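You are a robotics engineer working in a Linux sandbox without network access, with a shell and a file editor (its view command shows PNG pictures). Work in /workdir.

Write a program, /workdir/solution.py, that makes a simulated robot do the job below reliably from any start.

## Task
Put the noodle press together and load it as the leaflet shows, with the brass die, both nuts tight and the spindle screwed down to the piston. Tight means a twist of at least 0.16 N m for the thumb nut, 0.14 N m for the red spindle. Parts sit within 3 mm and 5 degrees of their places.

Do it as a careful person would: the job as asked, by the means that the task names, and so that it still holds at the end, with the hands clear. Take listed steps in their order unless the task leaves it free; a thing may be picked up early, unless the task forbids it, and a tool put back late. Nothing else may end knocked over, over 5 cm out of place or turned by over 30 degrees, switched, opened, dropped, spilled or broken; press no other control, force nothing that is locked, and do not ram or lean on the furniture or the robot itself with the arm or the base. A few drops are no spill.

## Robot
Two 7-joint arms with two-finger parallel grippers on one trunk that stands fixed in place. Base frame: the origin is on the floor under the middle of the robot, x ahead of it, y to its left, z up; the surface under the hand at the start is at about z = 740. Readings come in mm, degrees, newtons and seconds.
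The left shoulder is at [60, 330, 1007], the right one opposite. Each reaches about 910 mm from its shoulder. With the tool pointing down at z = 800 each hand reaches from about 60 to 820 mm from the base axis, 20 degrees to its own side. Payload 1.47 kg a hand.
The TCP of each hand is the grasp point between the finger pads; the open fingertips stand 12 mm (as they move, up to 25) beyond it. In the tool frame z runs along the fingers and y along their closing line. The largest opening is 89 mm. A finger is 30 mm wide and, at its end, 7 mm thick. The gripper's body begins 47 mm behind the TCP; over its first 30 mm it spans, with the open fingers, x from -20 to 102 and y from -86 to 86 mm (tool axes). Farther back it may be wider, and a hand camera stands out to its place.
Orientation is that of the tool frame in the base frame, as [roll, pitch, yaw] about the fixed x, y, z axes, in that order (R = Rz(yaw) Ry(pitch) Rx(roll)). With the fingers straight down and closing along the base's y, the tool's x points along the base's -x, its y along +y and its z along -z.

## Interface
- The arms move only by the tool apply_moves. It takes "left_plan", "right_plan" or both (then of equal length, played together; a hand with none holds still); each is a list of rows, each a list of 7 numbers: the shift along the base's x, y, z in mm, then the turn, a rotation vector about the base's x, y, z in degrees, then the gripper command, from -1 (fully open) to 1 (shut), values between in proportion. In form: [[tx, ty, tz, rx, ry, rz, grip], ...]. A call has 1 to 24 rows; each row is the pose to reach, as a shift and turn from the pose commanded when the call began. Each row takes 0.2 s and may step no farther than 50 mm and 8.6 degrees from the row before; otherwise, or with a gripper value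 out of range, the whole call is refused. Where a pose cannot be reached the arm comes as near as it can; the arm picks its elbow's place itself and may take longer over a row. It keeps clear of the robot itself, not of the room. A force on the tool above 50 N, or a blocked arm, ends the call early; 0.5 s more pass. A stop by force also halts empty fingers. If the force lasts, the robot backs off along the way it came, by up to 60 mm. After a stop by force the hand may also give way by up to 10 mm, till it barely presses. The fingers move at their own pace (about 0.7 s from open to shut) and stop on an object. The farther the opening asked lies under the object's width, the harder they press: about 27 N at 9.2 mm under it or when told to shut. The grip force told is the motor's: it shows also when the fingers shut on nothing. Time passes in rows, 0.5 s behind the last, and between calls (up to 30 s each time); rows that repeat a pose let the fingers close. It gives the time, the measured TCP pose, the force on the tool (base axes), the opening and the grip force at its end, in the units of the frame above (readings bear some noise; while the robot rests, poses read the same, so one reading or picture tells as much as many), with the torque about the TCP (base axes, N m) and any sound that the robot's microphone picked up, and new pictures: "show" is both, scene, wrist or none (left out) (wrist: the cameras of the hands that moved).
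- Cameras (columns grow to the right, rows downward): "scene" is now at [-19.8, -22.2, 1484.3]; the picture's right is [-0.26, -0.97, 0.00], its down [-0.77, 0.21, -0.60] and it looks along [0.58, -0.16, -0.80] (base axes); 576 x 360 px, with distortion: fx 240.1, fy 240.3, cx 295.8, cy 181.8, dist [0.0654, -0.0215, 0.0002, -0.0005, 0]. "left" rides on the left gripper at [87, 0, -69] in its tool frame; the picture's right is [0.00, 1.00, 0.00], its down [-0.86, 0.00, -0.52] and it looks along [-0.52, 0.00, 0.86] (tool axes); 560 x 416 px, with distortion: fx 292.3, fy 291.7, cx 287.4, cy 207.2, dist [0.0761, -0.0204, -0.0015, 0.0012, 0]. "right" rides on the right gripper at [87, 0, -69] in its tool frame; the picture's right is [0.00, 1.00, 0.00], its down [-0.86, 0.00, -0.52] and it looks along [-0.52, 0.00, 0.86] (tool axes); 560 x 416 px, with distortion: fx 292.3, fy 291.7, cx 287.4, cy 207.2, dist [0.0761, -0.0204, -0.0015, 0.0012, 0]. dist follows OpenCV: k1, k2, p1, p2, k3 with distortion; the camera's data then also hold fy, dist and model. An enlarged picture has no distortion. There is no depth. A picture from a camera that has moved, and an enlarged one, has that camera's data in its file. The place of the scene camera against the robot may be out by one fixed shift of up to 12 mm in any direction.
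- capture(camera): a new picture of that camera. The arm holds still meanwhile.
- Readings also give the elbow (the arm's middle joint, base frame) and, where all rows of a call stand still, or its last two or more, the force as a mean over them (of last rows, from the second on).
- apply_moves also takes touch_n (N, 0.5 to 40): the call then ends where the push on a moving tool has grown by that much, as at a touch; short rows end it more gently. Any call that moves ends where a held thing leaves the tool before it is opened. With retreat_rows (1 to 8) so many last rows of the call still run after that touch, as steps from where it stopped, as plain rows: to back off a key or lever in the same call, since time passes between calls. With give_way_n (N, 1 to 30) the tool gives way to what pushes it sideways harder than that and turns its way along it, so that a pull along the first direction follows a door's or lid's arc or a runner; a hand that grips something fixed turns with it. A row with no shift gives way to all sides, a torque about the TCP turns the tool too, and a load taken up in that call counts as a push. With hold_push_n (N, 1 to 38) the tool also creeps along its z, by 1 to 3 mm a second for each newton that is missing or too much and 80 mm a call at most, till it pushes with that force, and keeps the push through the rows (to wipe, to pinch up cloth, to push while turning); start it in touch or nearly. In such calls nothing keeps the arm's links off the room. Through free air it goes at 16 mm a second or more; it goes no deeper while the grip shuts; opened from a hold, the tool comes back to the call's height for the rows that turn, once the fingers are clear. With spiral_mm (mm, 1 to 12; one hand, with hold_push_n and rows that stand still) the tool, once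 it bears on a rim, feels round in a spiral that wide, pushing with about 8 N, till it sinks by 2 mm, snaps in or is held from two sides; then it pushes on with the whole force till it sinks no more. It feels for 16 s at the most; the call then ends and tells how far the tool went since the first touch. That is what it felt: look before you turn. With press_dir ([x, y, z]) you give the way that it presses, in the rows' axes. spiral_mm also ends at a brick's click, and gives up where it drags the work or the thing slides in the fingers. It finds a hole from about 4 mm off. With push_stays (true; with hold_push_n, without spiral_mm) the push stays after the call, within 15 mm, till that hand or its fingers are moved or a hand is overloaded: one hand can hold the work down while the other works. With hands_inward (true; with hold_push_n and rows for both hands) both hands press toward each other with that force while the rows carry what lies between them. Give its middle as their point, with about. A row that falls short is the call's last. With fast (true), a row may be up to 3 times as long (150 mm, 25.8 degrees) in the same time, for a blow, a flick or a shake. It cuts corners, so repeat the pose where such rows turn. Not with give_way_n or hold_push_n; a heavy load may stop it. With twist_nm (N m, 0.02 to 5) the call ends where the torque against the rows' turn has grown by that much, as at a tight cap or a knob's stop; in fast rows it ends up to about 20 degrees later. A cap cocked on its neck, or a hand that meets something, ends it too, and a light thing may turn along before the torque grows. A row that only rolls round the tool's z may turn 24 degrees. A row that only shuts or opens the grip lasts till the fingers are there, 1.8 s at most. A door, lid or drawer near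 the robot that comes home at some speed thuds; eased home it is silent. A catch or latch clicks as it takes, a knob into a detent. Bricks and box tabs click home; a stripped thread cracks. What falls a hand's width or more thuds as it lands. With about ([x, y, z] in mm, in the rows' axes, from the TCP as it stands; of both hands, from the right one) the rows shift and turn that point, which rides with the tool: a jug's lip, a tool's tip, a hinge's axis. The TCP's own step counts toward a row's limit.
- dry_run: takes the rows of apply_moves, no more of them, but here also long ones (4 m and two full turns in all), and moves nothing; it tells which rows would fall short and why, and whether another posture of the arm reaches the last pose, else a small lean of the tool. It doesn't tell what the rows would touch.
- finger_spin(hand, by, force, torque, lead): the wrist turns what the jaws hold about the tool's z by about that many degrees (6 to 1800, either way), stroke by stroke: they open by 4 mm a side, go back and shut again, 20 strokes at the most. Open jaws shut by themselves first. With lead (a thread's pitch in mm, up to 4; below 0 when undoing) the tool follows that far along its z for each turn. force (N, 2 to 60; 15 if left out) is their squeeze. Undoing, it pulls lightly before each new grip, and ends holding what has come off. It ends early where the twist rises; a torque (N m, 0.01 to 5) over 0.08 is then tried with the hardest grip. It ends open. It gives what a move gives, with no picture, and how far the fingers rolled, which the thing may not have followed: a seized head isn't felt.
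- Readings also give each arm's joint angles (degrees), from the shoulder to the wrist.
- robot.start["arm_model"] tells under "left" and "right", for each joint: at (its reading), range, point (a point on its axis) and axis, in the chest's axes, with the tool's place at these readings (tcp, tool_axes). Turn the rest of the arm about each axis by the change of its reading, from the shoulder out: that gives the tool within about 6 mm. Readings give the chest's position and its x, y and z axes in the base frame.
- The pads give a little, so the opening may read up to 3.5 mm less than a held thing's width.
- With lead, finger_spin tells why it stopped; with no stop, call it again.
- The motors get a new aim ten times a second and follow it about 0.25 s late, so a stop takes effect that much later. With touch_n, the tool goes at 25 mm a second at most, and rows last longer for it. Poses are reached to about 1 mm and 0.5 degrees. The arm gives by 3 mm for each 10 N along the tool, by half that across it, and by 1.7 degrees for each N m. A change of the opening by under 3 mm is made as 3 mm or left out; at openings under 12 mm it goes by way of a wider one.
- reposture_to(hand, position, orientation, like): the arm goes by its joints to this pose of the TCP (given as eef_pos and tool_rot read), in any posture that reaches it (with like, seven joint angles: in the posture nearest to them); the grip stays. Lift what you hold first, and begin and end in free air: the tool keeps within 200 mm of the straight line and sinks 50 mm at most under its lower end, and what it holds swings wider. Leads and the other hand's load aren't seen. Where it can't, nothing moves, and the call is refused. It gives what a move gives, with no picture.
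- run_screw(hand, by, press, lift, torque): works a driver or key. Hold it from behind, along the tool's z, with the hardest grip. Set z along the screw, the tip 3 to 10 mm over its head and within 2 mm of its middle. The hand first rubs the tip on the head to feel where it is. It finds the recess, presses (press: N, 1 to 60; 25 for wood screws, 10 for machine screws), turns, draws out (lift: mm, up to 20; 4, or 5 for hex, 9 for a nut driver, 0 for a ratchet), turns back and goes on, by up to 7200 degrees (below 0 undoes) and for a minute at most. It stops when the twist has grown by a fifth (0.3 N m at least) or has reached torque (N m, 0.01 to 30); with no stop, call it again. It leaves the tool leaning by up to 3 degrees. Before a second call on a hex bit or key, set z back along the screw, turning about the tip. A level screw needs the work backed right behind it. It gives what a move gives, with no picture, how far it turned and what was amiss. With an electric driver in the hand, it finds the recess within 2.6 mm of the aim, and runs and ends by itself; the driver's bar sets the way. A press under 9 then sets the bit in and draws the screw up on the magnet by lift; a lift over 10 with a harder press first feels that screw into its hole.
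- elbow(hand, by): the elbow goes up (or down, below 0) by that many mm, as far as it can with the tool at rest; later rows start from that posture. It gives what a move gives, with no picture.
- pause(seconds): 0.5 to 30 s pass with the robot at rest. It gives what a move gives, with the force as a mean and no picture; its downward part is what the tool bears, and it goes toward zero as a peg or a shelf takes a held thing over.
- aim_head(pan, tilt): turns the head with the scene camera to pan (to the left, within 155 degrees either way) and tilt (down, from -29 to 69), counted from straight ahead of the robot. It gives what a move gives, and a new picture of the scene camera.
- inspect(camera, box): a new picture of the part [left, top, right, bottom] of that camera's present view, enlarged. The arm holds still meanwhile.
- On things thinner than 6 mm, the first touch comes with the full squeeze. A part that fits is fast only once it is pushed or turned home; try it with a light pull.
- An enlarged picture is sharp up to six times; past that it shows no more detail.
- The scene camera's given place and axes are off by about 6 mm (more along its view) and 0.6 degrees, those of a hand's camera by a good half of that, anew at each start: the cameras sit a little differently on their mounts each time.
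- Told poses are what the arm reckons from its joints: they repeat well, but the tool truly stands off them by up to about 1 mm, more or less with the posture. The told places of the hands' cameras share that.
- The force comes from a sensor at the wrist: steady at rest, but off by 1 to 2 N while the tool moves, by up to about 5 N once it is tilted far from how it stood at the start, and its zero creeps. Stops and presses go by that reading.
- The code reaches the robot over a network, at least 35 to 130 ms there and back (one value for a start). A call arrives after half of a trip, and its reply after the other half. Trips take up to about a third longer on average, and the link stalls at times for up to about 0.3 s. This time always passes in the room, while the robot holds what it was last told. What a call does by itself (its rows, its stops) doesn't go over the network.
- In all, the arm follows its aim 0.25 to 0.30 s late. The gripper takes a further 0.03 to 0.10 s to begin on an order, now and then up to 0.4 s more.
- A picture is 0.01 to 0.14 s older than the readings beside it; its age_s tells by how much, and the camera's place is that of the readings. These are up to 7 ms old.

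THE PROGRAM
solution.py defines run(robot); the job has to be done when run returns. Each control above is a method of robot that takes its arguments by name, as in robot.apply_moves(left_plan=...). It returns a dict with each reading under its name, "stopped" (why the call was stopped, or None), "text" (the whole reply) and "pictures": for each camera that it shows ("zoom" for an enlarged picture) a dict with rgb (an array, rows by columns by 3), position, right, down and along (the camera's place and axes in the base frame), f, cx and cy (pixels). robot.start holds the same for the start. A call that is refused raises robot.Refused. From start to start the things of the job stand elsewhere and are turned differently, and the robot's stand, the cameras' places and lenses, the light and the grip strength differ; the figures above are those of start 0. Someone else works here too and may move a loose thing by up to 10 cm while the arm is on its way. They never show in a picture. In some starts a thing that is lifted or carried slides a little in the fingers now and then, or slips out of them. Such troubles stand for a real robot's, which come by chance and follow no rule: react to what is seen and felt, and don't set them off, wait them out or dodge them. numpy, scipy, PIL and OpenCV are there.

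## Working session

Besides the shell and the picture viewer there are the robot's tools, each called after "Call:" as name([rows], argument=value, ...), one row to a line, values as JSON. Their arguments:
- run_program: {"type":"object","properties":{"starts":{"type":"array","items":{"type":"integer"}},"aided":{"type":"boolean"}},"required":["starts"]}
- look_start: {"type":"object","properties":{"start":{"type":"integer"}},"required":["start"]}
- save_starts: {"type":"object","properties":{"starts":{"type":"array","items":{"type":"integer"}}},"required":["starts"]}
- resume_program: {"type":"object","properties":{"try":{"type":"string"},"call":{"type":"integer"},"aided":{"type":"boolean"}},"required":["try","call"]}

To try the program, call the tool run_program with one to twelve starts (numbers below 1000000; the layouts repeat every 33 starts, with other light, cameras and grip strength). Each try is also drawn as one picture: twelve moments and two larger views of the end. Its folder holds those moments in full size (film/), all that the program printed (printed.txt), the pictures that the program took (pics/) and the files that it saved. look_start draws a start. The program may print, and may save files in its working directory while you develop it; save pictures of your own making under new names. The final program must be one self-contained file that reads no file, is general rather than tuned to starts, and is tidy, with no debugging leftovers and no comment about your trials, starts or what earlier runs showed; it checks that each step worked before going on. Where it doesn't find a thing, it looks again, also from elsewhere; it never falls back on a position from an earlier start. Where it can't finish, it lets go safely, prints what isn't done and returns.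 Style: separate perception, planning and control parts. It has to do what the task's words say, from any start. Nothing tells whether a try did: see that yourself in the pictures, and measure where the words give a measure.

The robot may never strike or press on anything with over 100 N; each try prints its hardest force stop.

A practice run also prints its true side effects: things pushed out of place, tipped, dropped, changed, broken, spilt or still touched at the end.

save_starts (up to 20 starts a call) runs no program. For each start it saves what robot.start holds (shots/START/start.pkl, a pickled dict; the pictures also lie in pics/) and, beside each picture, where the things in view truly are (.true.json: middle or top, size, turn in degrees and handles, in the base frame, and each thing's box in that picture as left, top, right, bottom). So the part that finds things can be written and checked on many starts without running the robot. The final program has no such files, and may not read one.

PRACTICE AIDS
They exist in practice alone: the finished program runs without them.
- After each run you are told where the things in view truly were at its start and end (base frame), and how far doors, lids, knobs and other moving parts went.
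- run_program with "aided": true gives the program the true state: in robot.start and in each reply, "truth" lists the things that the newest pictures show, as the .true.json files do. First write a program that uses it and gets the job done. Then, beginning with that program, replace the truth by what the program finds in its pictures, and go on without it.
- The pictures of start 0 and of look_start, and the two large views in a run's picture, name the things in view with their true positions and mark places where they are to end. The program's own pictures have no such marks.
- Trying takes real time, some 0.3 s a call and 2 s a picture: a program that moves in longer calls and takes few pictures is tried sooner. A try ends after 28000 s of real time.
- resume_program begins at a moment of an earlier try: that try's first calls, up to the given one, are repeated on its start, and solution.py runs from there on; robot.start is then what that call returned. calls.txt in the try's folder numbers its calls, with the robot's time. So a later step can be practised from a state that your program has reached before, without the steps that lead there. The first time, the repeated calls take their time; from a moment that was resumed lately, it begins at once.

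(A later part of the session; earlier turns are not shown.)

```bash
cd /workdir && sed -n 280,405p src/5_job.py
```

```text
        if self.measure_load(hand) > 12 or grip_depth(hand.load, hand.opening) < 4.5:
            self.lay_down(hand)
            raise Trouble(f"the {thing.shape.name} slid in the fingers and is taken anew")
        return hand

    def measure_load(self, hand, among=()):
        """Sees how the load sits in the fingers, among things that may partly hide it; gives how far it has slid."""
        held = hand.held
        if held.shape is DOUGH:
            held.shape = model_dough(min(hand.opening / 39.4, 1.0))
        view, hidden_by = hand.picture(held.skin, 16), hider(among, hand.fingers)
        seen = fit_held(view, held, hand.tool, hand.opening, hidden_by)
        show(view, [seen], "load", hidden_by)
        trace("load", hand.tool[:3, :3].T @ (seen.centre - held.centre), hand.tool[:3, :3].T @ rotation_vector(seen.frame[:3, :3] @ held.frame[:3, :3].T), round(seen.score, 2), 'depth', grip_depth(Thing(seen.shape, inverse(hand.tool) @ seen.frame), hand.opening))
        if seen.score < 0.35:
            raise Trouble(f"the {held.shape.name} isn't seen in the {hand.side} hand")
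        hand.load.frame = inverse(hand.tool) @ seen.frame
        return max(length(seen.centre - held.centre), angle_between(seen.frame[:3, 2], held.frame[:3, 2]))

    def present_holds(self, hand, frame, rise, **wishes):
        """The holds at a frame with the grip that a hand has on its load."""
        grip = Grip(inverse(hand.load.frame), hand.opening, 0, None)
        return Holds(self.scene, hand.load.shape, frame, Z * rise, grips=[grip], **CARE[-1], **wishes)

    def lay_down(self, hand, frame=None):
        """Sets the load on the table, at a given frame or wherever that is easiest."""
        shape = hand.load.shape
        frames = [frame] if frame is not None else [
            each for tilt in shape.tilts for each in free_spots(self.scene, shape, tilt, (), 5, hand.held.centre)]
        for choice in (frames, [as_it_hangs(hand.side, hand.load, hand.opening, each) for each in frames]):
            ways = [self.present_holds(hand, each, LIFT).best(hand.side, 0) for each in choice]
            ways = [(cost + length(each[:3, 3] - hand.held.centre) / 60 + 3 * (abs(lean(each) - shape.tilts[0]) > 10),
                     each) for cost, each in ways if np.isfinite(cost)]
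            if ways:
                break
        else:
            raise Trouble(f"there is no place to lay the {shape.name} down")
        frame = min(ways, key=lambda way: way[0])[1]
        self.go(hand, shifted(frame, Z * LIFT) @ inverse(hand.load.frame))
        self.measure_load(hand)
        tool = frame @ inverse(hand.load.frame)
        hand.straight(shifted(tool, Z * 15))
        doubt = 0.0 if shape is DOUGH else 60.0
        hand.feel_down(tool[2, 3] - doubt, (doubt,))
        self.scene.things.append(Thing(shape, frame))
        hand.let_go()

    def hand_over(self, giver, plan):
        """Passes the load to the other hand."""
        taker, grip = self.hands[other_side(giver.side)], plan.put.grip
        self.go(giver, plan.meeting @ inverse(giver.load.frame))
        self.measure_load(giver)
        self.go(taker, backed(giver.held.frame @ plan.second, HOVER), roomy_opening(grip.width))
        view = taker.picture(giver.held.skin, 12)
        seen = fit_thing([view], giver.held, (1.5, 1.5, 1.5, 1, 1, 1), hider([], giver.fingers))
        show(view, [seen], "handover")
        trace("handover", seen.centre - giver.held.centre, seen.score)
        seen.frame = seen.frame @ plan.second @ inverse(grip.frame)
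        taker.close_on(seen.shape, seen.frame @ grip.frame, grip.width)
        taker.load = Thing(seen.shape, inverse(taker.tool) @ seen.frame)
        giver.let_go()
        self.park(giver)
        self.measure_load(taker)
        return taker

    def fetch(self, step):
        """Gets a step's part into a hand that can put it."""
        for hand in self.hands.values():
            if hand.load is not None:
                self.measure_load(hand)
                if self.failed_puts < 2:
                    return hand
                self.lay_down(hand)
        self.find(step.shape)
        for _ in range(5):
            thing, plan, lift = self.choose(step)
            if isinstance(plan, Carry):
                return self.pick(thing, plan, lift)
            if isinstance(plan, Handover):
                return self.hand_over(self.pick(thing, plan.take, lift), plan)
            if isinstance(plan, Relay):
                self.lay_down(self.pick(thing, plan.take, lift), plan.take.frames[1])
            else:
                self.reach_for(thing, plan.take).drag(thing.frame @ plan.take.grip.frame, plan.shift, 6.0)
                thing.frame = shifted(thing.frame, plan.shift)
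        raise Trouble(f"the {step.shape.name} doesn't come to lie well")

    def holds_for(self, scene, thing, step, care):
        """The holds for taking a loose thing, and those for putting it in a scene."""
        seat, rise = self.seat_of(step, step.fall), self.rise_for(step)
        lift = LIFT if thing.lies_on_table else max(LIFT, seat[2, 3] + rise - thing.frame[2, 3])
        return (Holds(self.scene, thing.shape, thing.frame, Z * lift, [thing], **care).shun(self.tries),
                Holds(scene, thing.shape, seat, Z * rise, [thing], **care, **self.wishes_for(step)))

    def choose(self, step):
        """The loose thing to take for a step, the plan for it, and the shift that lifts it."""
        seat = self.seat_of(step)[:3, 3]
        things = sorted(self.loose(step.shape), key=lambda thing: length(thing.centre - seat) + 10 * lean(thing.frame))
        for care, thing in itertools.product(CARE, things):
            picks, puts = self.holds_for(self.scene, thing, step, care)
            plan = plan_fetch(self.scene, picks, puts) or care is CARE[-1] and plan_drag_nearer(self.scene, thing)
            if plan:
                return thing, plan, picks.shift
        self.forget(things[0])
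        raise Trouble(f"no hand can bring the {step.shape.name} to its place")

    def bring_forward(self, step):
        """Moves a step's part to a free spot, if it couldn't be taken any more once the press has grown."""
        built = [Thing(earlier.shape, self.seat_of(earlier)) for earlier in STEPS[:STEPS.index(step)]]
        for hand in self.hands.values():
            if hand.load is not None:
                self.lay_down(hand)
        self.find(step.shape, 1 + sum(thing.shape is step.shape for thing in built))
        later = self.scene.adding(*built)
        for thing in self.loose(step.shape):
            if self.homes or np.isinf(cost_to_take(later, thing, slack=-0.3)):
                self.make_way(thing)
                for care in CARE:
                    picks, puts = self.holds_for(later, thing, step, care)
                    plan = best_carries([picks]) and plan_relay(self.scene.adding(*self.homes), picks, puts)
                    trace("forward", thing.shape.name, care, plan and plan.cost)
                    if plan:
                        self.lay_down(self.pick(thing, plan.take, picks.shift), plan.take.frames[1])
                        break
                self.put_stand_back()
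```

```bash
cd /workdir && sed -n 1,380p src/3_planning.py
```

```text
# ======================================================================================
# Planning
# ======================================================================================

SIDES = ("left", "right")
SHOULDERS = {"left": np.array([60.0, 330.0, 1007.0]), "right": np.array([60.0, -330.0, 1007.0])}
UPPER_ARM, UPPER_CRANK = math.hypot(52.5, 293.0), math.atan2(52.5, 293.0)
FOREARM, FOREARM_CRANK = math.hypot(77.5, 342.5), math.atan2(77.5, 342.5)
WRIST_BACK, WRIST_ASIDE = 247.0, 76.0
FARTHEST = 638.0  # from the shoulder to the wrist, with the elbow still bent
HOVER, LIFT = 75.0, 40.0
# Balls that cover the forearm: how far they lie behind the wrist and to its outer side, and their radius.
FOREARM_BALLS = np.array([(0, 0, 54), (0, 32, 50), (0, 62, 47), (45, 70, 40), (85, 55, 42), (120, 20, 50), (150, 0, 54),
                          (195, 0, 55), (245, 0, 57), (300, 0, 60)], float)


def other_side(side):
    return SIDES[1 - SIDES.index(side)]


class Postures:
    """The elbow-up postures of an arm for an array of tool poses."""

    def __init__(self, side, tools):
        self.side, axis = side, tools[..., :3, 2]
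        flange = tools[..., :3, 3] - WRIST_BACK * axis - SHOULDERS[side]
        aside = unit(axis * dot(flange, axis)[..., None] - flange)
        for _ in range(5):
            wrist = flange + WRIST_ASIDE * aside
            self.reach = np.linalg.norm(wrist, axis=-1)
            span, along = np.clip(self.reach, 100, UPPER_ARM + FOREARM - 0.1)[..., None], unit(wrist)
            hinge = unit(np.cross(Z, along))
            ahead = (span ** 2 + UPPER_ARM ** 2 - FOREARM ** 2) / (2 * span)
            elbow = ahead * along + np.sqrt(UPPER_ARM ** 2 - ahead ** 2) * np.cross(along, hinge)
            link = unit(wrist - elbow)
            forearm = math.cos(FOREARM_CRANK) * link + math.sin(FOREARM_CRANK) * np.cross(hinge, link)
            wrist_hinge = unit(np.cross(forearm, axis))
            aside = np.cross(wrist_hinge, axis)
        upper = np.arctan2(dot(elbow, np.cross(hinge, Z)), elbow[..., 2]) - UPPER_CRANK
        bend = np.arccos(np.clip(dot(unit(elbow), link), -1, 1)) + UPPER_CRANK + FOREARM_CRANK
        self.joints = np.degrees(np.stack([
            np.arctan2(along[..., 1], along[..., 0]), upper, 0 * upper, bend,
            np.arctan2(dot(np.cross(hinge, wrist_hinge), forearm), dot(hinge, wrist_hinge)),
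            np.arccos(np.clip(dot(forearm, axis), -1, 1)),
            np.arctan2(-dot(tools[..., :3, 0], wrist_hinge), -dot(tools[..., :3, 0], aside))], -1))
        self.elbow, self.wrist, self.forearm = elbow + SHOULDERS[side], wrist + SHOULDERS[side], forearm
        self.outer_side = wrist_hinge if side == "left" else -wrist_hinge
        self.level_reach = np.linalg.norm(wrist[..., :2], axis=-1)

    @property
    def readings(self):
        """The joint angles as the robot counts them: the left arm mirrors the right."""
        return self.joints * ((-1, 1, -1, 1, -1, 1, -1) if self.side == "left" else 1)

    def strain(self, slack=0.0):
        """A cost for coming near the arm's limits, infinite beyond them; slack widens them a little."""
        swivel, _, _, _, twist, bend, roll = np.moveaxis(self.joints, -1, 0)
        inward = swivel if self.side == "right" else -swivel
        loads = [(self.reach, 590, FARTHEST, 5), (-self.reach, -290, -200, 20), (np.abs(roll), 85, 135, 12),
                 (inward, 50, 85, 5), (np.abs(twist), 30, 115, 15), (-bend, -38, -18, 2), (bend, 120, 150, 10),
                 (-self.level_reach, -170, -110, 10)]
        return sum(np.where(value > limit + slack * spare, np.inf,
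                            2 * (np.maximum(value - easy, 0) / (limit - easy)) ** 2)
                   for value, easy, limit, spare in loads)

    def balls(self):
        """Centres and radii of balls that cover the arm from the elbow to the wrist."""
        centres = [self.wrist - back * self.forearm + out * self.outer_side for back, out, _ in FOREARM_BALLS]
        return np.stack(centres + [self.elbow], -2), np.append(FOREARM_BALLS[:, 2], 75.0)


@functools.lru_cache(None)
def gripper_balls(opening):
    """Centres and radii of balls that cover the gripper, in the tool frame; the first ten are its fingertips."""
    half, tip, linkage = opening / 2, fingertip(opening), 32 + 36 * opening / FULL_OPENING
    balls = [(x, side * (half + 3), tip - back, 3.2) for back in (3, 9, 16, 24, 32) for side in (-1, 1)
             for x in (-12.5, -6, 0, 6, 12.5)]
    for side in (-1, 1):
        balls += [(x, side * (half + 6.5), tip - back, 6.5) for x in (-4, 4) for back in (14, 22, 30)]
        balls += [(x, side * (half + 10), tip - back, 14) for x in (-4, 4) for back in (46, 60)]
        balls += [(0, side * linkage * share, -62, 22) for share in (0.3, 0.65, 1.0)]
        balls += [(0, side * 24, z, 30) for z in (-72, -95)] + [(0, side * 14, z, 40) for z in (-115, -145)]
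        balls += [(0, side * 50, -168, 14)]
    balls += [(-40, 0, -88, 20), (-40, 0, -108, 20), (87, 0, -69, 21)]
    balls += [(80 - 47 * share, 0, -80 - 40 * share, 11) for share in np.linspace(0, 1, 6)]
    balls += [(0, 0, z, 52) for z in (-190, -220, -250)]
    return np.array(balls)[:, :3], np.array(balls)[:, 3]


def gripper_at(tools, opening):
    centres, radii = gripper_balls(round(opening))
    return carry(tools, centres), radii


def arm_balls(side, tools, opening, load=None):
    """The balls of a hand, its arm and what it holds."""
    sets = [gripper_at(tools, opening), Postures(side, tools).balls()]
    if load is not None:
        sets.append((carry(tools, load.skin[::2]), np.zeros(len(load.skin[::2]))))
    return np.concatenate([centres for centres, _ in sets], -2), np.concatenate([radii for _, radii in sets])


def gap_between(balls, others):
    """The least gap between two sets of balls; the first may be an array of sets."""
    spans = cdist(balls[0].reshape(-1, 3), others[0].reshape(-1, 3)) - np.resize(others[1], others[0].size // 3)
    return (spans.min(1).reshape(balls[0].shape[:-1]) - balls[1]).min(-1)


class Scene:
    """What is known of the room: the table with its walls, and the things on it."""

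    ROOMY = 30.0

    def __init__(self, table, things):
        self.table, self.things = table, things

    def of(self, shape):
        return [thing for thing in self.things if thing.shape is shape]

    def without(self, thing):
        return Scene(self.table, [other for other in self.things if other is not thing])

    def adding(self, *things):
        return Scene(self.table, self.things + list(things))

    def gaps(self, centres, radii, skip=()):
        """The least gap between sets of balls and the table top, the walls and each thing, along the last axis."""
        radii = np.broadcast_to(radii, centres.shape[:-1])
        gaps = [(centres[..., 2] - radii).min(-1) - TABLE_Z, (self.table.distance(centres) - radii).min(-1) - 10.0]
        for thing in self.things:
            if thing not in skip:
                size = thing.shape.radius + self.ROOMY + (100.0 if thing.shape is LEAFLET else 0.0)
                offsets = centres - thing.centre
                near = np.einsum("...i,...i", offsets, offsets) < (size + radii) ** 2
                if near.any():
                    gap = np.full(near.shape, self.ROOMY)
                    gap[near] = thing.distance(centres[near]) - radii[near]
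                    gaps.append(gap.min(-1))
        return np.minimum(np.stack(gaps, -1), self.ROOMY)

    def hand_gap(self, side, tools, opening, load=None, other_arm=None):
        """The least gap to anything for each pose of a hand, its arm and what it holds."""
        balls = arm_balls(side, tools, opening, load)
        gap = self.gaps(*balls).min(-1)
        return gap if other_arm is None else np.minimum(gap, gap_between(balls, other_arm))

    def on_table(self, points, border=0.0):
        local = carry(inverse(self.table.frame), points)
        return bool((local[..., 0] > border - TABLE_DEPTH / 2).all() and (self.table.distance(points) > border).all())


def crowding(gaps):
    """A cost for narrow gaps, summed over the last axis."""
    return np.where(gaps < 1.0, np.inf, 2.0 * np.exp(-np.maximum(gaps, 0) / 4.0)).sum(-1)


# --- grips -----------------------------------------------------------------------------------

# Where the pads can bear on a shape: a frame whose y is the closing line, the stretch of its z that they can
# touch, the width there, and a cost.
Pinch = collections.namedtuple("Pinch", "frame low high width cost")
PINCHES = {DISH: [Pinch(pose((0, 42.2, 32), rotation(X * -8)), -7, 6, 6.5, 0), Pinch(pose(), 0, 6, 54, 2)],
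           CRADLE: [Pinch(pose((0, 28.8, 0)), 1, 15, 18.5, 0.3), Pinch(pose(), 1, 15, 76, 0)],
           DIE: [Pinch(pose(), 8, 19, 57, 0)],
           BARREL: [Pinch(pose(), 1, 69, 48, 0), Pinch(pose((22.5, 0, 35), rotation(X * 90)), -7, 7, 70, 3)],
           DOUGH: [Pinch(pose(), 41, 51, 39.4, 0), Pinch(pose(), 20, 33, 39.4, 3),
                   Pinch(pose((0, 0, 26.5), rotation(X * 90)), -8, 8, 53, 3)],
           PISTON: [Pinch(pose(), 18, 33, 18, 0), Pinch(pose(), 2, 15, 41.6, 1),
                    Pinch(pose((0, 0, 17), rotation(X * 90)), -8, 8, 34, 3)],
           BAR: [Pinch(pose((x, 0, 0)), 0, 14, 28, abs(x) / 20) for x in (0, -32, 32)]
           + [Pinch(pose((32, 0, 7), rotation(X * 90)), -14, 14, 14, 3)],
           NUT: [Pinch(pose(), 7.5, 16, 29.6, 0), Pinch(pose((0, 0, 8.5), rotation(X * 90)), -9, 9, 17, 3)],
           SPINDLE: [Pinch(pose(), 49, 62, 42, 0), Pinch(pose(), 4, 42, 14, 0)]}
PITCHES = sorted({*range(-180, 180, 15), -37, -22, -10, -5, 5, 10, 22, 37})
Grip = collections.namedtuple("Grip", "frame width cost family")


def roomy_opening(width):
    return min(width + 14.0, FULL_OPENING)


@functools.lru_cache(None)
def grips_of(shape):
    """All ways to hold a shape, as tool poses in its frame; the members of a family differ only by a small shift."""
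    grips = []
    for number, pinch in enumerate(PINCHES[shape]):
        heights = np.arange(pinch.low + 0.25, pinch.high, 0.5)
        line = carry(pinch.frame, heights[:, None] * Z)
        for pitch, flip in itertools.product(PITCHES, (0, 180)):
            attitude = pinch.frame @ pose(Z * heights.mean(),
                                          rotation(Y * pitch) @ rotation(X * 180) @ rotation(Z * flip))
            for aside, depth in itertools.product((0, -8, 8), np.arange(-18, 22.1, 2.0)):
                tool = attitude @ pose((aside, 0, depth - fingertip(pinch.width)))
                on_pad = carry(inverse(tool), line) - Z * fingertip(pinch.width)
                borne = 0.5 * ((np.abs(on_pad[:, 0]) < 13) & (on_pad[:, 2] < -1) & (on_pad[:, 2] > -34)).sum()
                if borne >= 4 and (aside == 0 or abs(wrap(2 * pitch)) > 20):
                    cost = pinch.cost + 16 / min(borne, 22) + 0.03 * abs(aside) + 0.01 * abs(depth - 8)
                    grips.append(Grip(tool, pinch.width, cost, (number, pitch, flip)))
    free = []
    for grip in grips:
        centres, radii = gripper_at(np.array([grip.frame, backed(grip.frame, 15), backed(grip.frame, 35)]),
                                    roomy_opening(grip.width))
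        closed, _ = gripper_at(grip.frame, grip.width)
        free.append((shape.distance(centres) - radii).min() > 1.0 and (shape.distance(closed) - radii).min() > -1.5)
    return [grip for grip, ok in zip(grips, free) if ok]


def symmetries(shape, spacing=15):
    """Turns that leave a shape the same to the fingers."""
    return np.array([turn(Z * yaw) for yaw in range(0, 360, 180 if shape.period == 180 else spacing)])


def rolled_like(frame, like):
    """A frame turned about its own z so that it differs least from another."""
    across = frame[:3, :3].T @ like[:3, :3]
    return frame @ turn(Z * math.degrees(math.atan2(across[1, 0] - across[0, 1], across[0, 0] + across[1, 1])))


def nearest_twin(shape, frame, like):
    """Of the frames in which a shape looks the same, the one that is turned least against another."""
    if shape is DOUGH and frame[:3, 2] @ like[:3, 2] < -0.5:
        frame = frame @ pose(2 * shape.middle, rotation(X * 180))
    if not shape.period:
        return rolled_like(frame, like)
    yaw = bearing(frame[:3, :3].T @ rolled_like(frame, like)[:3, 0])
    return frame @ turn(Z * shape.period * round(yaw / shape.period))


class Holds:
    """The ways for each hand to hold a shape at a frame, coming along the tool's axis and leaving with it by a shift.

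    The same holds serve to take a thing and, the other way round, to put it. upright weighs the tool's tilt;
    a threaded thing is best held so that the camera looks down on it and the hand can go on to turn it clockwise;
    slack (0 to 1) gives up margins; spacing is the angle between the holds around a round thing.
    """

    def __init__(self, scene, shape, frame, shift, skip=(), grips=None, upright=1.0, threaded=False, slack=0.0,
                 spacing=15):
        self.scene, self.shape, self.shift, self.skip, self.grips = scene, shape, shift, skip, grips or grips_of(shape)
        self.threaded, self.slack = threaded, slack
        self.frames = frame @ symmetries(shape, spacing)
        self.tools = tools = self.frames[None] @ np.array([grip.frame for grip in self.grips])[:, None]
        tips = np.array([gripper_balls(round(grip.width))[0][:10] for grip in self.grips])
        tilts, slants = np.degrees(np.arccos(np.clip(-np.array([tools, tools @ CAMERA_AT])[..., 2, 2], -1, 1)))
        awkward, live = upright * (tilts / 25) ** 2 + threaded * np.maximum(slants - 55, 0) / 2, tilts < 80
        if shape is DOUGH and lean(frame) > 45 and not grips:  # held gently by one end, it would swing down
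            live &= np.array([[grip.family[0] > 0] for grip in self.grips])
        self.floor = np.full(live.shape, np.inf)
        self.floor[live] = self._crowding(carry(tools[live], tips[np.nonzero(live)[0]])[:, None], 3.2)
        live = np.isfinite(self.floor)
        self.costs, self._exact = {}, {}
        for side in SIDES:
            there = Postures(side, tools[live])
            strain = np.max([there.strain(slack), Postures(side, shifted(tools[live], shift)).strain(slack),
                             Postures(side, backed(tools[live], HOVER)).strain(min(0.5 + slack, 1.0))], axis=0)
            self.costs[side] = np.full(live.shape, np.inf)
            self.costs[side][live] = (strain + awkward[live] + (there.reach / 900) ** 2
                                      + ((there.joints[:, 6] + 90 * threaded) / 200) ** 2)

    def _crowding(self, centres, radii, share=1.0):
        """The cost of the narrowest gaps on ways of sets of balls."""
        return crowding(self.scene.gaps(centres, radii, self.skip).min(1) * share + 3.0 * self.slack)

    def shun(self, tries):
        """Makes holds dearer by how often they have been tried, counted by hand and family."""
        for side in SIDES:
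            self.costs[side] += np.array([[0.7 * tries[side, grip.family] ** 2] for grip in self.grips])
        return self

    def bounds(self, side):
        """For each grip and frame, a cost that the hold can't go under."""
        return self.costs[side] + self.floor

    def exact(self, side, number):
        """The costs of the holds with one grip, for each of the frames in which the shape looks the same."""
        if (side, number) not in self._exact:
            costs = self._exact[side, number] = self.costs[side][number].copy()
            live = np.isfinite(costs)
            if live.any():
                tools, width = self.tools[number, live], self.grips[number].width
                coming = np.stack([backed(tools, way) for way in np.linspace(0, HOVER, 5)], 1)
                leaving = np.stack([shifted(tools, shift)
                                    for shift in np.linspace(0, self.shift, 2 + int(length(self.shift) / 20))], 1)
                arm = Postures(side, np.concatenate([coming[:, ::4], leaving[:, -1:]], 1))
                costs[live] += self._crowding(*arm.balls(), 0.5)
                costs[live] += np.maximum(self._crowding(*gripper_at(coming, roomy_opening(width))),
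                                          self._crowding(*gripper_at(leaving, width)))
        return self._exact[side, number]

    def best(self, side, number):
        costs = self.exact(side, number)
        if self.threaded:
            costs = costs + np.mean([np.minimum(np.roll(costs, 1 + count), 20) for count in range(len(costs) // 6)],
                                    axis=0) / 2
        return costs.min(), self.frames[costs.argmin()]


CARE = [{}, {"spacing": 5}, {"spacing": 5, "slack": 0.7}]  # how holds are sought, from the usual way to the last resort
Carry = collections.namedtuple("Carry", "cost side grip frames")


def best_carries(ends, sides=SIDES, count=1):
    """The cheapest ways to hold a shape with one grip at each of the given Holds, at most one per hand and family."""
    grips, queue = ends[0].grips, []
    for side in sides:
        bounds = sum(holds.bounds(side).min(1) for holds in ends) + [grip.cost for grip in grips]
        queue += [(bounds[number], side, number) for number in np.flatnonzero(np.isfinite(bounds))]
    found, tries = {}, collections.Counter()
    for bound, side, number in sorted(queue):
        if sum(way.cost <= bound for way in found.values()) >= count:
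            break
        key = side, grips[number].family
        tries[key] += 1
        if tries[key] <= 6:
            costs, frames = zip(*[holds.best(side, number) for holds in ends])
            cost = grips[number].cost + sum(costs)
            if cost < (found[key].cost if key in found else np.inf):
                found[key] = Carry(cost, side, grips[number], frames)
    return sorted(found.values(), key=lambda way: way.cost)[:count]


def free_spots(scene, shape, tilt, skip, count, near=None):
    """Frames in which a shape can lie on the table with room around it, near a point or within both hands' reach."""
    places = np.array(list(itertools.product(range(320, 800, 30), range(-520, 600, 30))), float)
    yaws = shape.yaws(tilt, 45 if tilt % 180 else 30)
    frames = np.array([shape.resting(tilt, yaw, place) for place in places for yaw in yaws])
    skin = carry(frames, shape.skin[::3])
    room = scene.gaps(skin, 35.0, skip)[:, 1:].min(1) + 35.0
    room[carry(inverse(scene.table.frame), skin)[..., 0].min(1) < 35 - TABLE_DEPTH / 2] = 0
    reach = np.max([np.linalg.norm(skin.mean(1) - point, axis=1)
                    for point in (SHOULDERS.values() if near is None else [near])], axis=0)
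    merits, spots = np.where(room > 14, room - reach / 4, -np.inf), []
    while len(spots) < count and np.isfinite(merits.max()):
        best = merits.argmax()
        spots.append(frames[best])
        apart = np.linalg.norm(skin - skin[best], axis=-1).max(1)
        merits[apart < 110] = -np.inf
    return spots


def as_it_hangs(side, load, opening, spot):
    """The frame in which a load comes to the table over a spot when the tool points straight down."""
    tool = tool_of(side, (*carry(spot, load.shape.middle)[:2],
                          TABLE_Z + max(load.skin[:, 2].max(), fingertip(opening) + 4), 0, 0, 0))
    return tool @ load.frame


Relay = collections.namedtuple("Relay", "cost take")


def plan_relay(scene, picks, puts):
    """How a thing is first taken to a spot on the table, from where a hand can put it, or at least take it better."""
    shape, relays, no_way_on = picks.shape, [], 60.0
    for tilt in {shape.tilts[0], min(shape.tilts, key=lambda tilt: abs(tilt - lean(picks.frames[0])))}:
        for count, spot in enumerate(free_spots(scene, shape, tilt, picks.skip, 14)):
            if count >= 5 and any(relay.cost < no_way_on for relay in relays):
                break
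            there = Holds(puts.scene, shape, spot, Z * LIFT, picks.skip, slack=picks.slack)
            for take in best_carries([picks, there]):
                onward = min((way.cost for way in best_carries([there, puts])), default=no_way_on)
                relays.append(Relay(take.cost + onward, take))
    return min(relays, key=lambda relay: relay.cost, default=None)


Strokes = collections.namedtuple("Strokes", "cost side grip frame angle")


def plan_strokes(holds):
    """The hand, grip, first frame and angle of the strokes that turn a thing clockwise on its thread."""
    angles = np.arange(0, 181, 360 // len(holds.frames))

    def stroke_costs(costs):
        worst = np.maximum.accumulate(np.stack([np.roll(costs, count, -1) for count in range(len(angles))], -1), -1)
        return worst[..., 1:] + 400 / angles[1:]
    queue = [(bound + grip.cost, side, number) for side in SIDES
             for number, (grip, bound) in enumerate(zip(holds.grips, stroke_costs(holds.bounds(side)).min((1, 2))))
             if grip.family[0] == 0]
    best = Strokes(np.inf, *[None] * 4)
```

```bash
cd /workdir && sed -n 380,685p src/3_planning.py
```

```text
    best = Strokes(np.inf, *[None] * 4)
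    for bound, side, number in sorted(queue)[:80]:
        if bound < best.cost:
            costs = stroke_costs(holds.exact(side, number)) + holds.grips[number].cost
            first, count = np.unravel_index(costs.argmin(), costs.shape)
            if costs.min() < best.cost:
                best = Strokes(costs.min(), side, holds.grips[number], holds.frames[first], angles[count + 1])
    if best.side is None:
        raise Trouble(f"no hand can turn the {holds.shape.name}")
    return best


def free_turn(scene, side, tool, centre, opening):
    """How far a hand can turn clockwise about an upright axis, and still draw back from there."""
    tools = np.array([turned_about(tool, centre, Z * -angle) for angle in range(10, 181, 10)])
    strain = Postures(side, tools).strain() + Postures(side, backed(tools, HOVER / 2)).strain(0.5)
    return 10.0 * np.cumprod(np.isfinite(strain) & (scene.hand_gap(side, tools, opening) > 2.0)).sum()


def plan_retreat(side, tool):
    """The pose to which a hand draws back along its axis; it stays short of where the arm would be stretched out."""
    tools = np.array([backed(tool, way) for way in np.linspace(HOVER, HOVER / 2, 9)])
    reach = Postures(side, tools).reach
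    return tools[np.maximum(reach, FARTHEST + 3.0).argmin()]


Handover = collections.namedtuple("Handover", "cost take put second meeting")


def plan_handover(scene, picks, puts):
    """How one hand takes a thing and passes it to the other, which can put it; second is that one's pose on it."""
    pairs = [(take, put) for side in SIDES for take in best_carries([picks], [side], 14)
             for put in best_carries([puts], [other_side(side)], 6)]
    best = None
    for take, put in sorted(pairs, key=lambda pair: pair[0].cost + pair[1].cost):
        if best and take.cost + put.cost + 1.0 > best.cost:
            break
        first, seconds = take.grip.frame, symmetries(picks.shape) @ put.grip.frame
        leaving = gripper_at(np.array([backed(first, way) for way in (0, 15, 35)]), roomy_opening(take.grip.width))
        coming = gripper_at(np.stack([backed(seconds, way) for way in (0, 15, 35, HOVER)], 1),
                            roomy_opening(put.grip.width))
        gaps = np.minimum(gap_between(coming, gripper_at(first, take.grip.width)).min(1),
                          gap_between(gripper_at(seconds, put.grip.width), leaving))
        for number in np.argsort(-gaps)[:4]:
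            if gaps[number] > 2.5:
                cost, meeting = plan_meeting(scene, picks.skip, take.side, first, seconds[number])
                cost += take.cost + put.cost + 2 * crowding(gaps[number:number + 1])
                if cost < (best.cost if best else np.inf):
                    best = Handover(cost, take, put, seconds[number], meeting)
    return best


@functools.lru_cache(None)
def meeting_poses(side):
    """Poses in front of the robot in which a hand may take something from the other."""
    inward = -1 if side == "left" else 1
    return tool_of(side, list(itertools.product((360, 440, 520), range(-210, 211, 70), (900, 980, 1060),
                                                inward * np.arange(0, 76, 25), (-25, 0, 25), range(-120, 121, 30))))


def plan_meeting(scene, skip, giver, first, second):
    """The cost and the thing's frame where two hands with these poses on it can meet."""
    frames = meeting_poses(other_side(giver)) @ inverse(second)
    holders = ((giver, first), (other_side(giver), second))
    costs = (frames[:, 2, 3] - 900) / 100
    for side, grip in holders:
        live = np.isfinite(costs)
        costs[live] += np.maximum(*[Postures(side, backed(frames[live] @ grip, way)).strain() for way in (0, HOVER)])
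    for number in np.argsort(costs)[:min(150, np.isfinite(costs).sum())]:
        tools = [np.array([backed(frames[number] @ grip, way) for way in (0, HOVER)]) for _, grip in holders]
        arms = [arm_balls(side, each, 60) for (side, _), each in zip(holders, tools)]
        if (min(scene.gaps(*arm, skip).min() for arm in arms) >= scene.ROOMY
                and gap_between(*[Postures(side, each).balls() for (side, _), each in zip(holders, tools)]).min() > 40):
            return costs[number], frames[number]
    return np.inf, None


def plan_fetch(scene, picks, puts):
    """The best way to get a thing into a hand that can put it: a Carry, a Relay, a Handover, or None."""
    if not best_carries([picks]):
        return None
    plans = [(way.cost, way) for way in best_carries([picks, puts])]
    for planner, good_enough, extra in ((plan_relay, 18, 2), (plan_handover, 32, 10)):
        if all(cost > good_enough for cost, _ in plans):
            plans += [(plan.cost + extra, plan) for plan in [planner(scene, picks, puts)] if plan]
    trace("plans", picks.shape.name, [(type(p).__name__, round(c, 1), getattr(p, "take", p).side, getattr(p, "take", p).grip.family) for c, p in plans])
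    return min(plans, key=lambda pair: pair[0], default=(None, None))[1]


Drag = collections.namedtuple("Drag", "cost take shift")


def cost_to_take(scene, thing, **care):
    """The cost of the best hold on a loose thing, infinite if there is none."""
    holds = Holds(scene, thing.shape, thing.frame, Z * LIFT, [thing], **care)
    return min((way.cost for way in best_carries([holds])), default=np.inf)


def plan_drag(scene, thing, shift):
    """The best way to draw a flat thing, or the stand by its recess, over the table with the shut fingertips."""
    room = scene.gaps(thing.skin + np.linspace(0, shift, 12)[:, None], 0.0, [thing])[:, 1:].min(1)
    if room.min() < min(room[0] - 1, 10) or not scene.on_table(thing.skin + shift, 20):
        return Drag(np.inf, None, shift)
    if thing.shape is STAND:
        point = carry(thing.frame, Z * RECESS) + 14 * unit(shift)
    else:
        points = [np.append((thing.centre + way * unit(shift))[:2], thing.skin[:, 2].max()) for way in (0, 30)]
        point = points[int(thing.distance(points[0]) > 9)]
    attitudes = [rotation(Z * azimuth) @ rotation(Y * (180 + pitch))
                 for azimuth in range(0, 360, 10) for pitch in (-55, -45, -35, -25, 25, 35, 45, 55)]
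    tools = np.array([pose(point, axes) @ pose((15 * np.sign(axes[2, 0]), 0, -fingertip(0))) for axes in attitudes])
    coming = np.stack([backed(tools, HOVER), shifted(tools, Z * 12), shifted(tools, Z * LIFT)], 1)
    ways = np.concatenate([np.stack([shifted(tools, part) for part in np.linspace(0, shift, 6)], 1), coming,
                           shifted(coming[:, 2:], shift)], 1)
    drags = []
    for side in SIDES:
        gaps = [scene.gaps(*arm_balls(side, poses, roomy_opening(0)), skip).min(1)
                for poses, skip in ((coming, ()), (ways, [thing]))]
        costs = Postures(side, ways).strain(0.5).max(1) + np.maximum(*[crowding(each - 3) for each in gaps])
        grip = Grip(inverse(thing.frame) @ tools[costs.argmin()], 0.0, 0.0, None)
        drags.append(Drag(costs.min() + length(shift) / 100, Carry(0.0, side, grip, [thing.frame]), shift))
    return min(drags, key=lambda drag: drag.cost)


def best_drag(scene, thing, shifts, cost_after):
    """Of the drags by some shifts, the one that is cheapest together with a cost of the moved thing, or None."""
    drags = [drag for drag in (plan_drag(scene, thing, shift) for shift in shifts) if np.isfinite(drag.cost)]
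    costs = [drag.cost + cost_after(Thing(thing.shape, shifted(thing.frame, drag.shift))) for drag in drags]
    trace("drags", [(d.take.side, np.round(d.shift), round(d.cost, 1), round(c, 1)) for c, d in sorted(zip(costs, drags), key=lambda pair: pair[0])[:4]])
    return drags[np.argmin(costs)] if np.isfinite(costs).any() else None


def plan_drag_nearer(scene, thing):
    """How a flat thing that no hand can take is drawn nearer, best of all to where a hand can."""
    shifts = [way * rotation(Z * heading) @ unit((SHOULDERS[side] - thing.centre) * (1, 1, 0))
              for side in SIDES for heading in (0, -25, 25, -50, 50) for way in (40, 80, 120, 160, 200)]

    def cost_after(moved):
        return min(cost_to_take(scene.without(thing), moved),
                   *[length(moved.centre - each) / 10 for each in SHOULDERS.values()])
    return best_drag(scene, thing, shifts, cost_after) if thing.skin[:, 2].max() < TABLE_Z + 32 else None


def plan_drag_aside(scene, stand, thing):
    """How the bare stand is drawn aside, so that a hand can take a thing behind its posts."""
    def cost_after(moved):
        costs = [cost_to_take(scene.without(stand).adding(moved), thing, **care) for care in CARE[1:]]
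        return min(costs[0], costs[1] + 10)
    return best_drag(scene, stand, np.vstack([patch(circle(way, count=12), 0) for way in (40, 55, 80)]), cost_after)


def plan_lookout(scene, side, tool, opening, load, marks):
    """A pose near a tool pose from which the hand's camera sees most of some points past the fingers and the load."""
    shifts = np.array(list(itertools.product(*[(0, -30, 30, -55, 55, -80, 80)] * 2, (0, 25, 50))), float)
    ways = np.array([[shifted(tool, part) for part in np.linspace(0, shift, 7)] for shift in shifts])
    local, fingers = carry(inverse(tool), (marks - shifts[:, None]).reshape(-1, 3)), fingers_at(np.eye(4), opening)
    seen = carry(inverse(CAMERA_AT), local)
    visible = ((np.abs(seen[:, :2]) < seen[:, 2:] * (0.9, 0.67)).all(1)
               & in_sight(local, CAMERA_AT[:3, 3], lambda points: np.minimum(load.distance(points), fingers(points))
                          - 3))
    gaps = scene.hand_gap(side, ways, opening, load)
    costs = (Postures(side, ways).strain(1.0).max(1) / 2 + np.linalg.norm(shifts, axis=1) / 50
             - 12 * visible.reshape(len(shifts), -1).mean(1))
    best = np.where(gaps.min(1) > min(gaps[0, 0] - 1, 8), costs, np.inf).argmin()
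    trace("lookout", load.shape.name, shifts[best], visible.reshape(len(shifts), -1).mean(1)[[0, best]])
    return ways[best, -1]


def viewpoints(scene, side, target, distances):
    """Free tool poses from which a hand's camera looks at a point, and their costs."""
    tools, costs, turns = [], [], range(0, 360, 30)
    for distance, slant, azimuth, roll in itertools.product(distances, (15, 32, 50), turns, turns):
        axes = rotation(Z * azimuth) @ rotation(Y * (180 - slant)) @ rotation(Z * roll)
        tools.append(pose(target - distance * axes[:, 2], axes) @ inverse(CAMERA_AT))
        costs.append(2 * math.log(distance / distances[0]) + (angle_between(tools[-1][:3, 2], -Z) / 35) ** 2)
    tools = np.array(tools)
    costs = costs + Postures(side, tools).strain()
    live = np.flatnonzero(costs < 6)
    live = live[(scene.hand_gap(side, shifted(tools[live], Z * -25), FULL_OPENING) >= scene.ROOMY)
                & (tools[live, 2, 3] > TABLE_Z + 130)]
    return tools[live], costs[live]


def varied(tools, costs, count):
    """Some cheap poses that are turned far against each other."""
    if not len(tools):
        raise Trouble("there is no free place to look from")
    chosen = [costs.argmin()]
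    while len(chosen) < count:
        apart = 3 - np.einsum("aij,bij->ab", tools[:, :3, :3], tools[chosen, :3, :3])
        chosen.append((4 * np.sqrt(np.maximum(apart.min(1), 0)) - costs).argmax())
    return tools[chosen]


# --- routes ----------------------------------------------------------------------------------

def stance_of(side, tool):
    """A tool pose as place, tilt against the arm's direction, and wrist roll; a mix of stances never overwinds."""
    axis = rotation(Z * -bearing(tool[:3, 3] - SHOULDERS[side])) @ tool[:3, 2]
    return np.concatenate([tool[:3, 3], swing(-Z, axis)[:2], Postures(side, tool).joints[6:]])


def tool_of(side, stance):
    """The tool pose of a stance, or of each in an array."""
    stance = np.asarray(stance, float)
    outward = stance[..., :3] - SHOULDERS[side]
    tool = np.tile(np.eye(4), stance.shape[:-1] + (1, 1))
    tool[..., :3, 3] = stance[..., :3]
    heading = Rotation.from_rotvec(Z * np.arctan2(outward[..., 1:2], outward[..., :1]))
    tilt = Rotation.from_rotvec(stance[..., 3:] * (1, 1, 0), degrees=True)
    tool[..., :3, :3] = (heading * tilt).as_matrix() @ rotation(X * 180)
    roll = stance[..., 5:] - Postures(side, tool).joints[..., 6:]
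    tool[..., :3, :3] = tool[..., :3, :3] @ Rotation.from_rotvec(Z * roll, degrees=True).as_matrix()
    return tool


def poses_along(side, route, step, turn_step, eased=False):
    """Tool poses along a route of stances, without its start; eased ones lie closer together at each corner."""
    stances = []
    for start, end in zip(route, route[1:]):
        shares = np.linspace(0, 1, 40)
        axes = tool_of(side, start + np.outer(shares, end - start))[:, :3, :3]
        turns = np.linalg.norm(rotation_vector(axes[1:] @ np.swapaxes(axes[:-1], 1, 2)), axis=1)
        run = np.append(0, np.maximum(turns / turn_step, length(end[:3] - start[:3]) * shares[1] / step).cumsum())
        if run[-1] > 0.01:
            speeds = np.ones(math.ceil(run[-1]) + 2 * eased)
            if eased:
                speeds = np.minimum(np.minimum(speeds.cumsum(), speeds.cumsum()[::-1]) / 2.5, 1.0)
            stances += list(start
                            + np.outer(np.interp(speeds.cumsum() / speeds.sum(), run / run[-1], shares), end - start))
    return tool_of(side, stances or route[-1:])


def within_reach(side, stance):
    """A stance drawn towards the shoulder until the arm reaches it."""
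    inward = np.append(unit((SHOULDERS[side] - stance[:3]) * (1, 1, 0)), (0, 0, 0))
    return stance + inward * 1.3 * max(Postures(side, tool_of(side, stance)).reach - 630, 0)


def plain_routes(side, first, last, lowest):
    """Routes of stances that rise, cross and sink, some by way of the robot's side; the shortest first."""
    routes = [[first, last]] if length(first[:3] - last[:3]) < 60 or min(first[2], last[2]) > lowest else []
    middle, upright = (first + last) / 2, np.array([1, 1, 1, 0.6, 0.3, 1])
    inward = np.append(unit((SHOULDERS[side] - middle[:3]) * (1, 1, 0)), (0, 0, 0))
    for height in np.arange(max(lowest, min(first[2], last[2])), 1200, 30):
        a, b, via = (within_reach(side, np.concatenate([stance[:2], [height], stance[3:]]))
                     if stance[2] < height else stance for stance in (first, last, middle))
        routes += [[first, a, b, last], [first, a, a * upright, b * upright, b, last]]
        for way in (110, 220):
            routes += [[first, a, via + way * inward, b, last], [first, a, a + way * inward, b + way * inward, b, last],
                       [first, a, a * upright + way * inward, b * upright + way * inward, b, last]]

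    def effort(route):
        steps = np.diff(np.array(route)[:, :3], axis=0)
        return np.linalg.norm(steps, axis=1).sum() + np.abs(steps[:, 2]).sum() / 2
    return sorted(routes, key=effort)


def winding_route(first, last, lowest, is_free):
    """Grows free legs from either end towards random stances until they meet; gives None if they don't."""
    scale, random = np.array([1, 1, 1, 3, 3, 1.5]), np.random.default_rng(0)
    low = np.minimum(first, last) - (250, 200, 0, 25, 25, 50)
    high = np.maximum(first, last) + (40, 200, 250, 25, 25, 50)
    low[2] = max(low[2], lowest)
    trees = [[first]], [[last]]

    def nearest(tree, stance):
        return min(tree, key=lambda branch: length((branch[-1] - stance) * scale))
    for count in range(500):
        aim = random.uniform(low, high)
        branch = nearest(trees[count % 2], aim)
        end = branch[-1] + (aim - branch[-1]) * min(1.0, 100 / length((aim - branch[-1]) * scale))
        if is_free([branch[-1], end]):
            trees[count % 2].append(branch + [end])
            rest = nearest(trees[1 - count % 2], end)
            if is_free([end, rest[-1]]):
                route = (branch + [end] + rest[::-1])[::-1 if count % 2 else 1]
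                for index in range(len(route) - 2, 0, -1):
                    if is_free([route[index - 1], route[index + 1]]):
                        del route[index]
                return route
    return None


def plan_route(scene, side, start, end, opening, load=None, other_arm=None):
    """Stances through which a hand goes from one tool pose to another in free air, as low and direct as it can."""
    first, last = stance_of(side, start), stance_of(side, end)
    at_ends = scene.hand_gap(side, np.array([start, end]), opening, load, other_arm)
    lowest = TABLE_Z + (115.0 if load is None else 82.0 + max(load.skin[:, 2].max(), 25.0))

    def is_free(route, margin=9.0):
        tools = poses_along(side, route, 14, 6)
        ways = [np.linalg.norm(tools[:, :3, 3] - stance[:3], axis=1) for stance in (first, last)]
        needed = np.minimum(margin, np.minimum(*[gap - 1.5 + 0.1 * way for gap, way in zip(at_ends, ways)]))
        postures = Postures(side, np.concatenate([[tool_of(side, route[0])], tools]))
        return (np.isfinite(postures.strain(1.0)[1:][ways[0] > 40]).all()
                and np.abs(np.diff(postures.joints, axis=0)).max() < 25
                and (scene.hand_gap(side, tools, opening, load, other_arm) > needed).all())
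    for margin, route in itertools.product((22.0, 9.0), plain_routes(side, first, last, lowest)):
        if is_free(route, margin):
            return route
    route = winding_route(first, last, lowest, is_free)
    trace("winding", route and np.round(route))
    if route is None:
        raise Trouble(f"there is no free way for the {side} hand")
    return route
```

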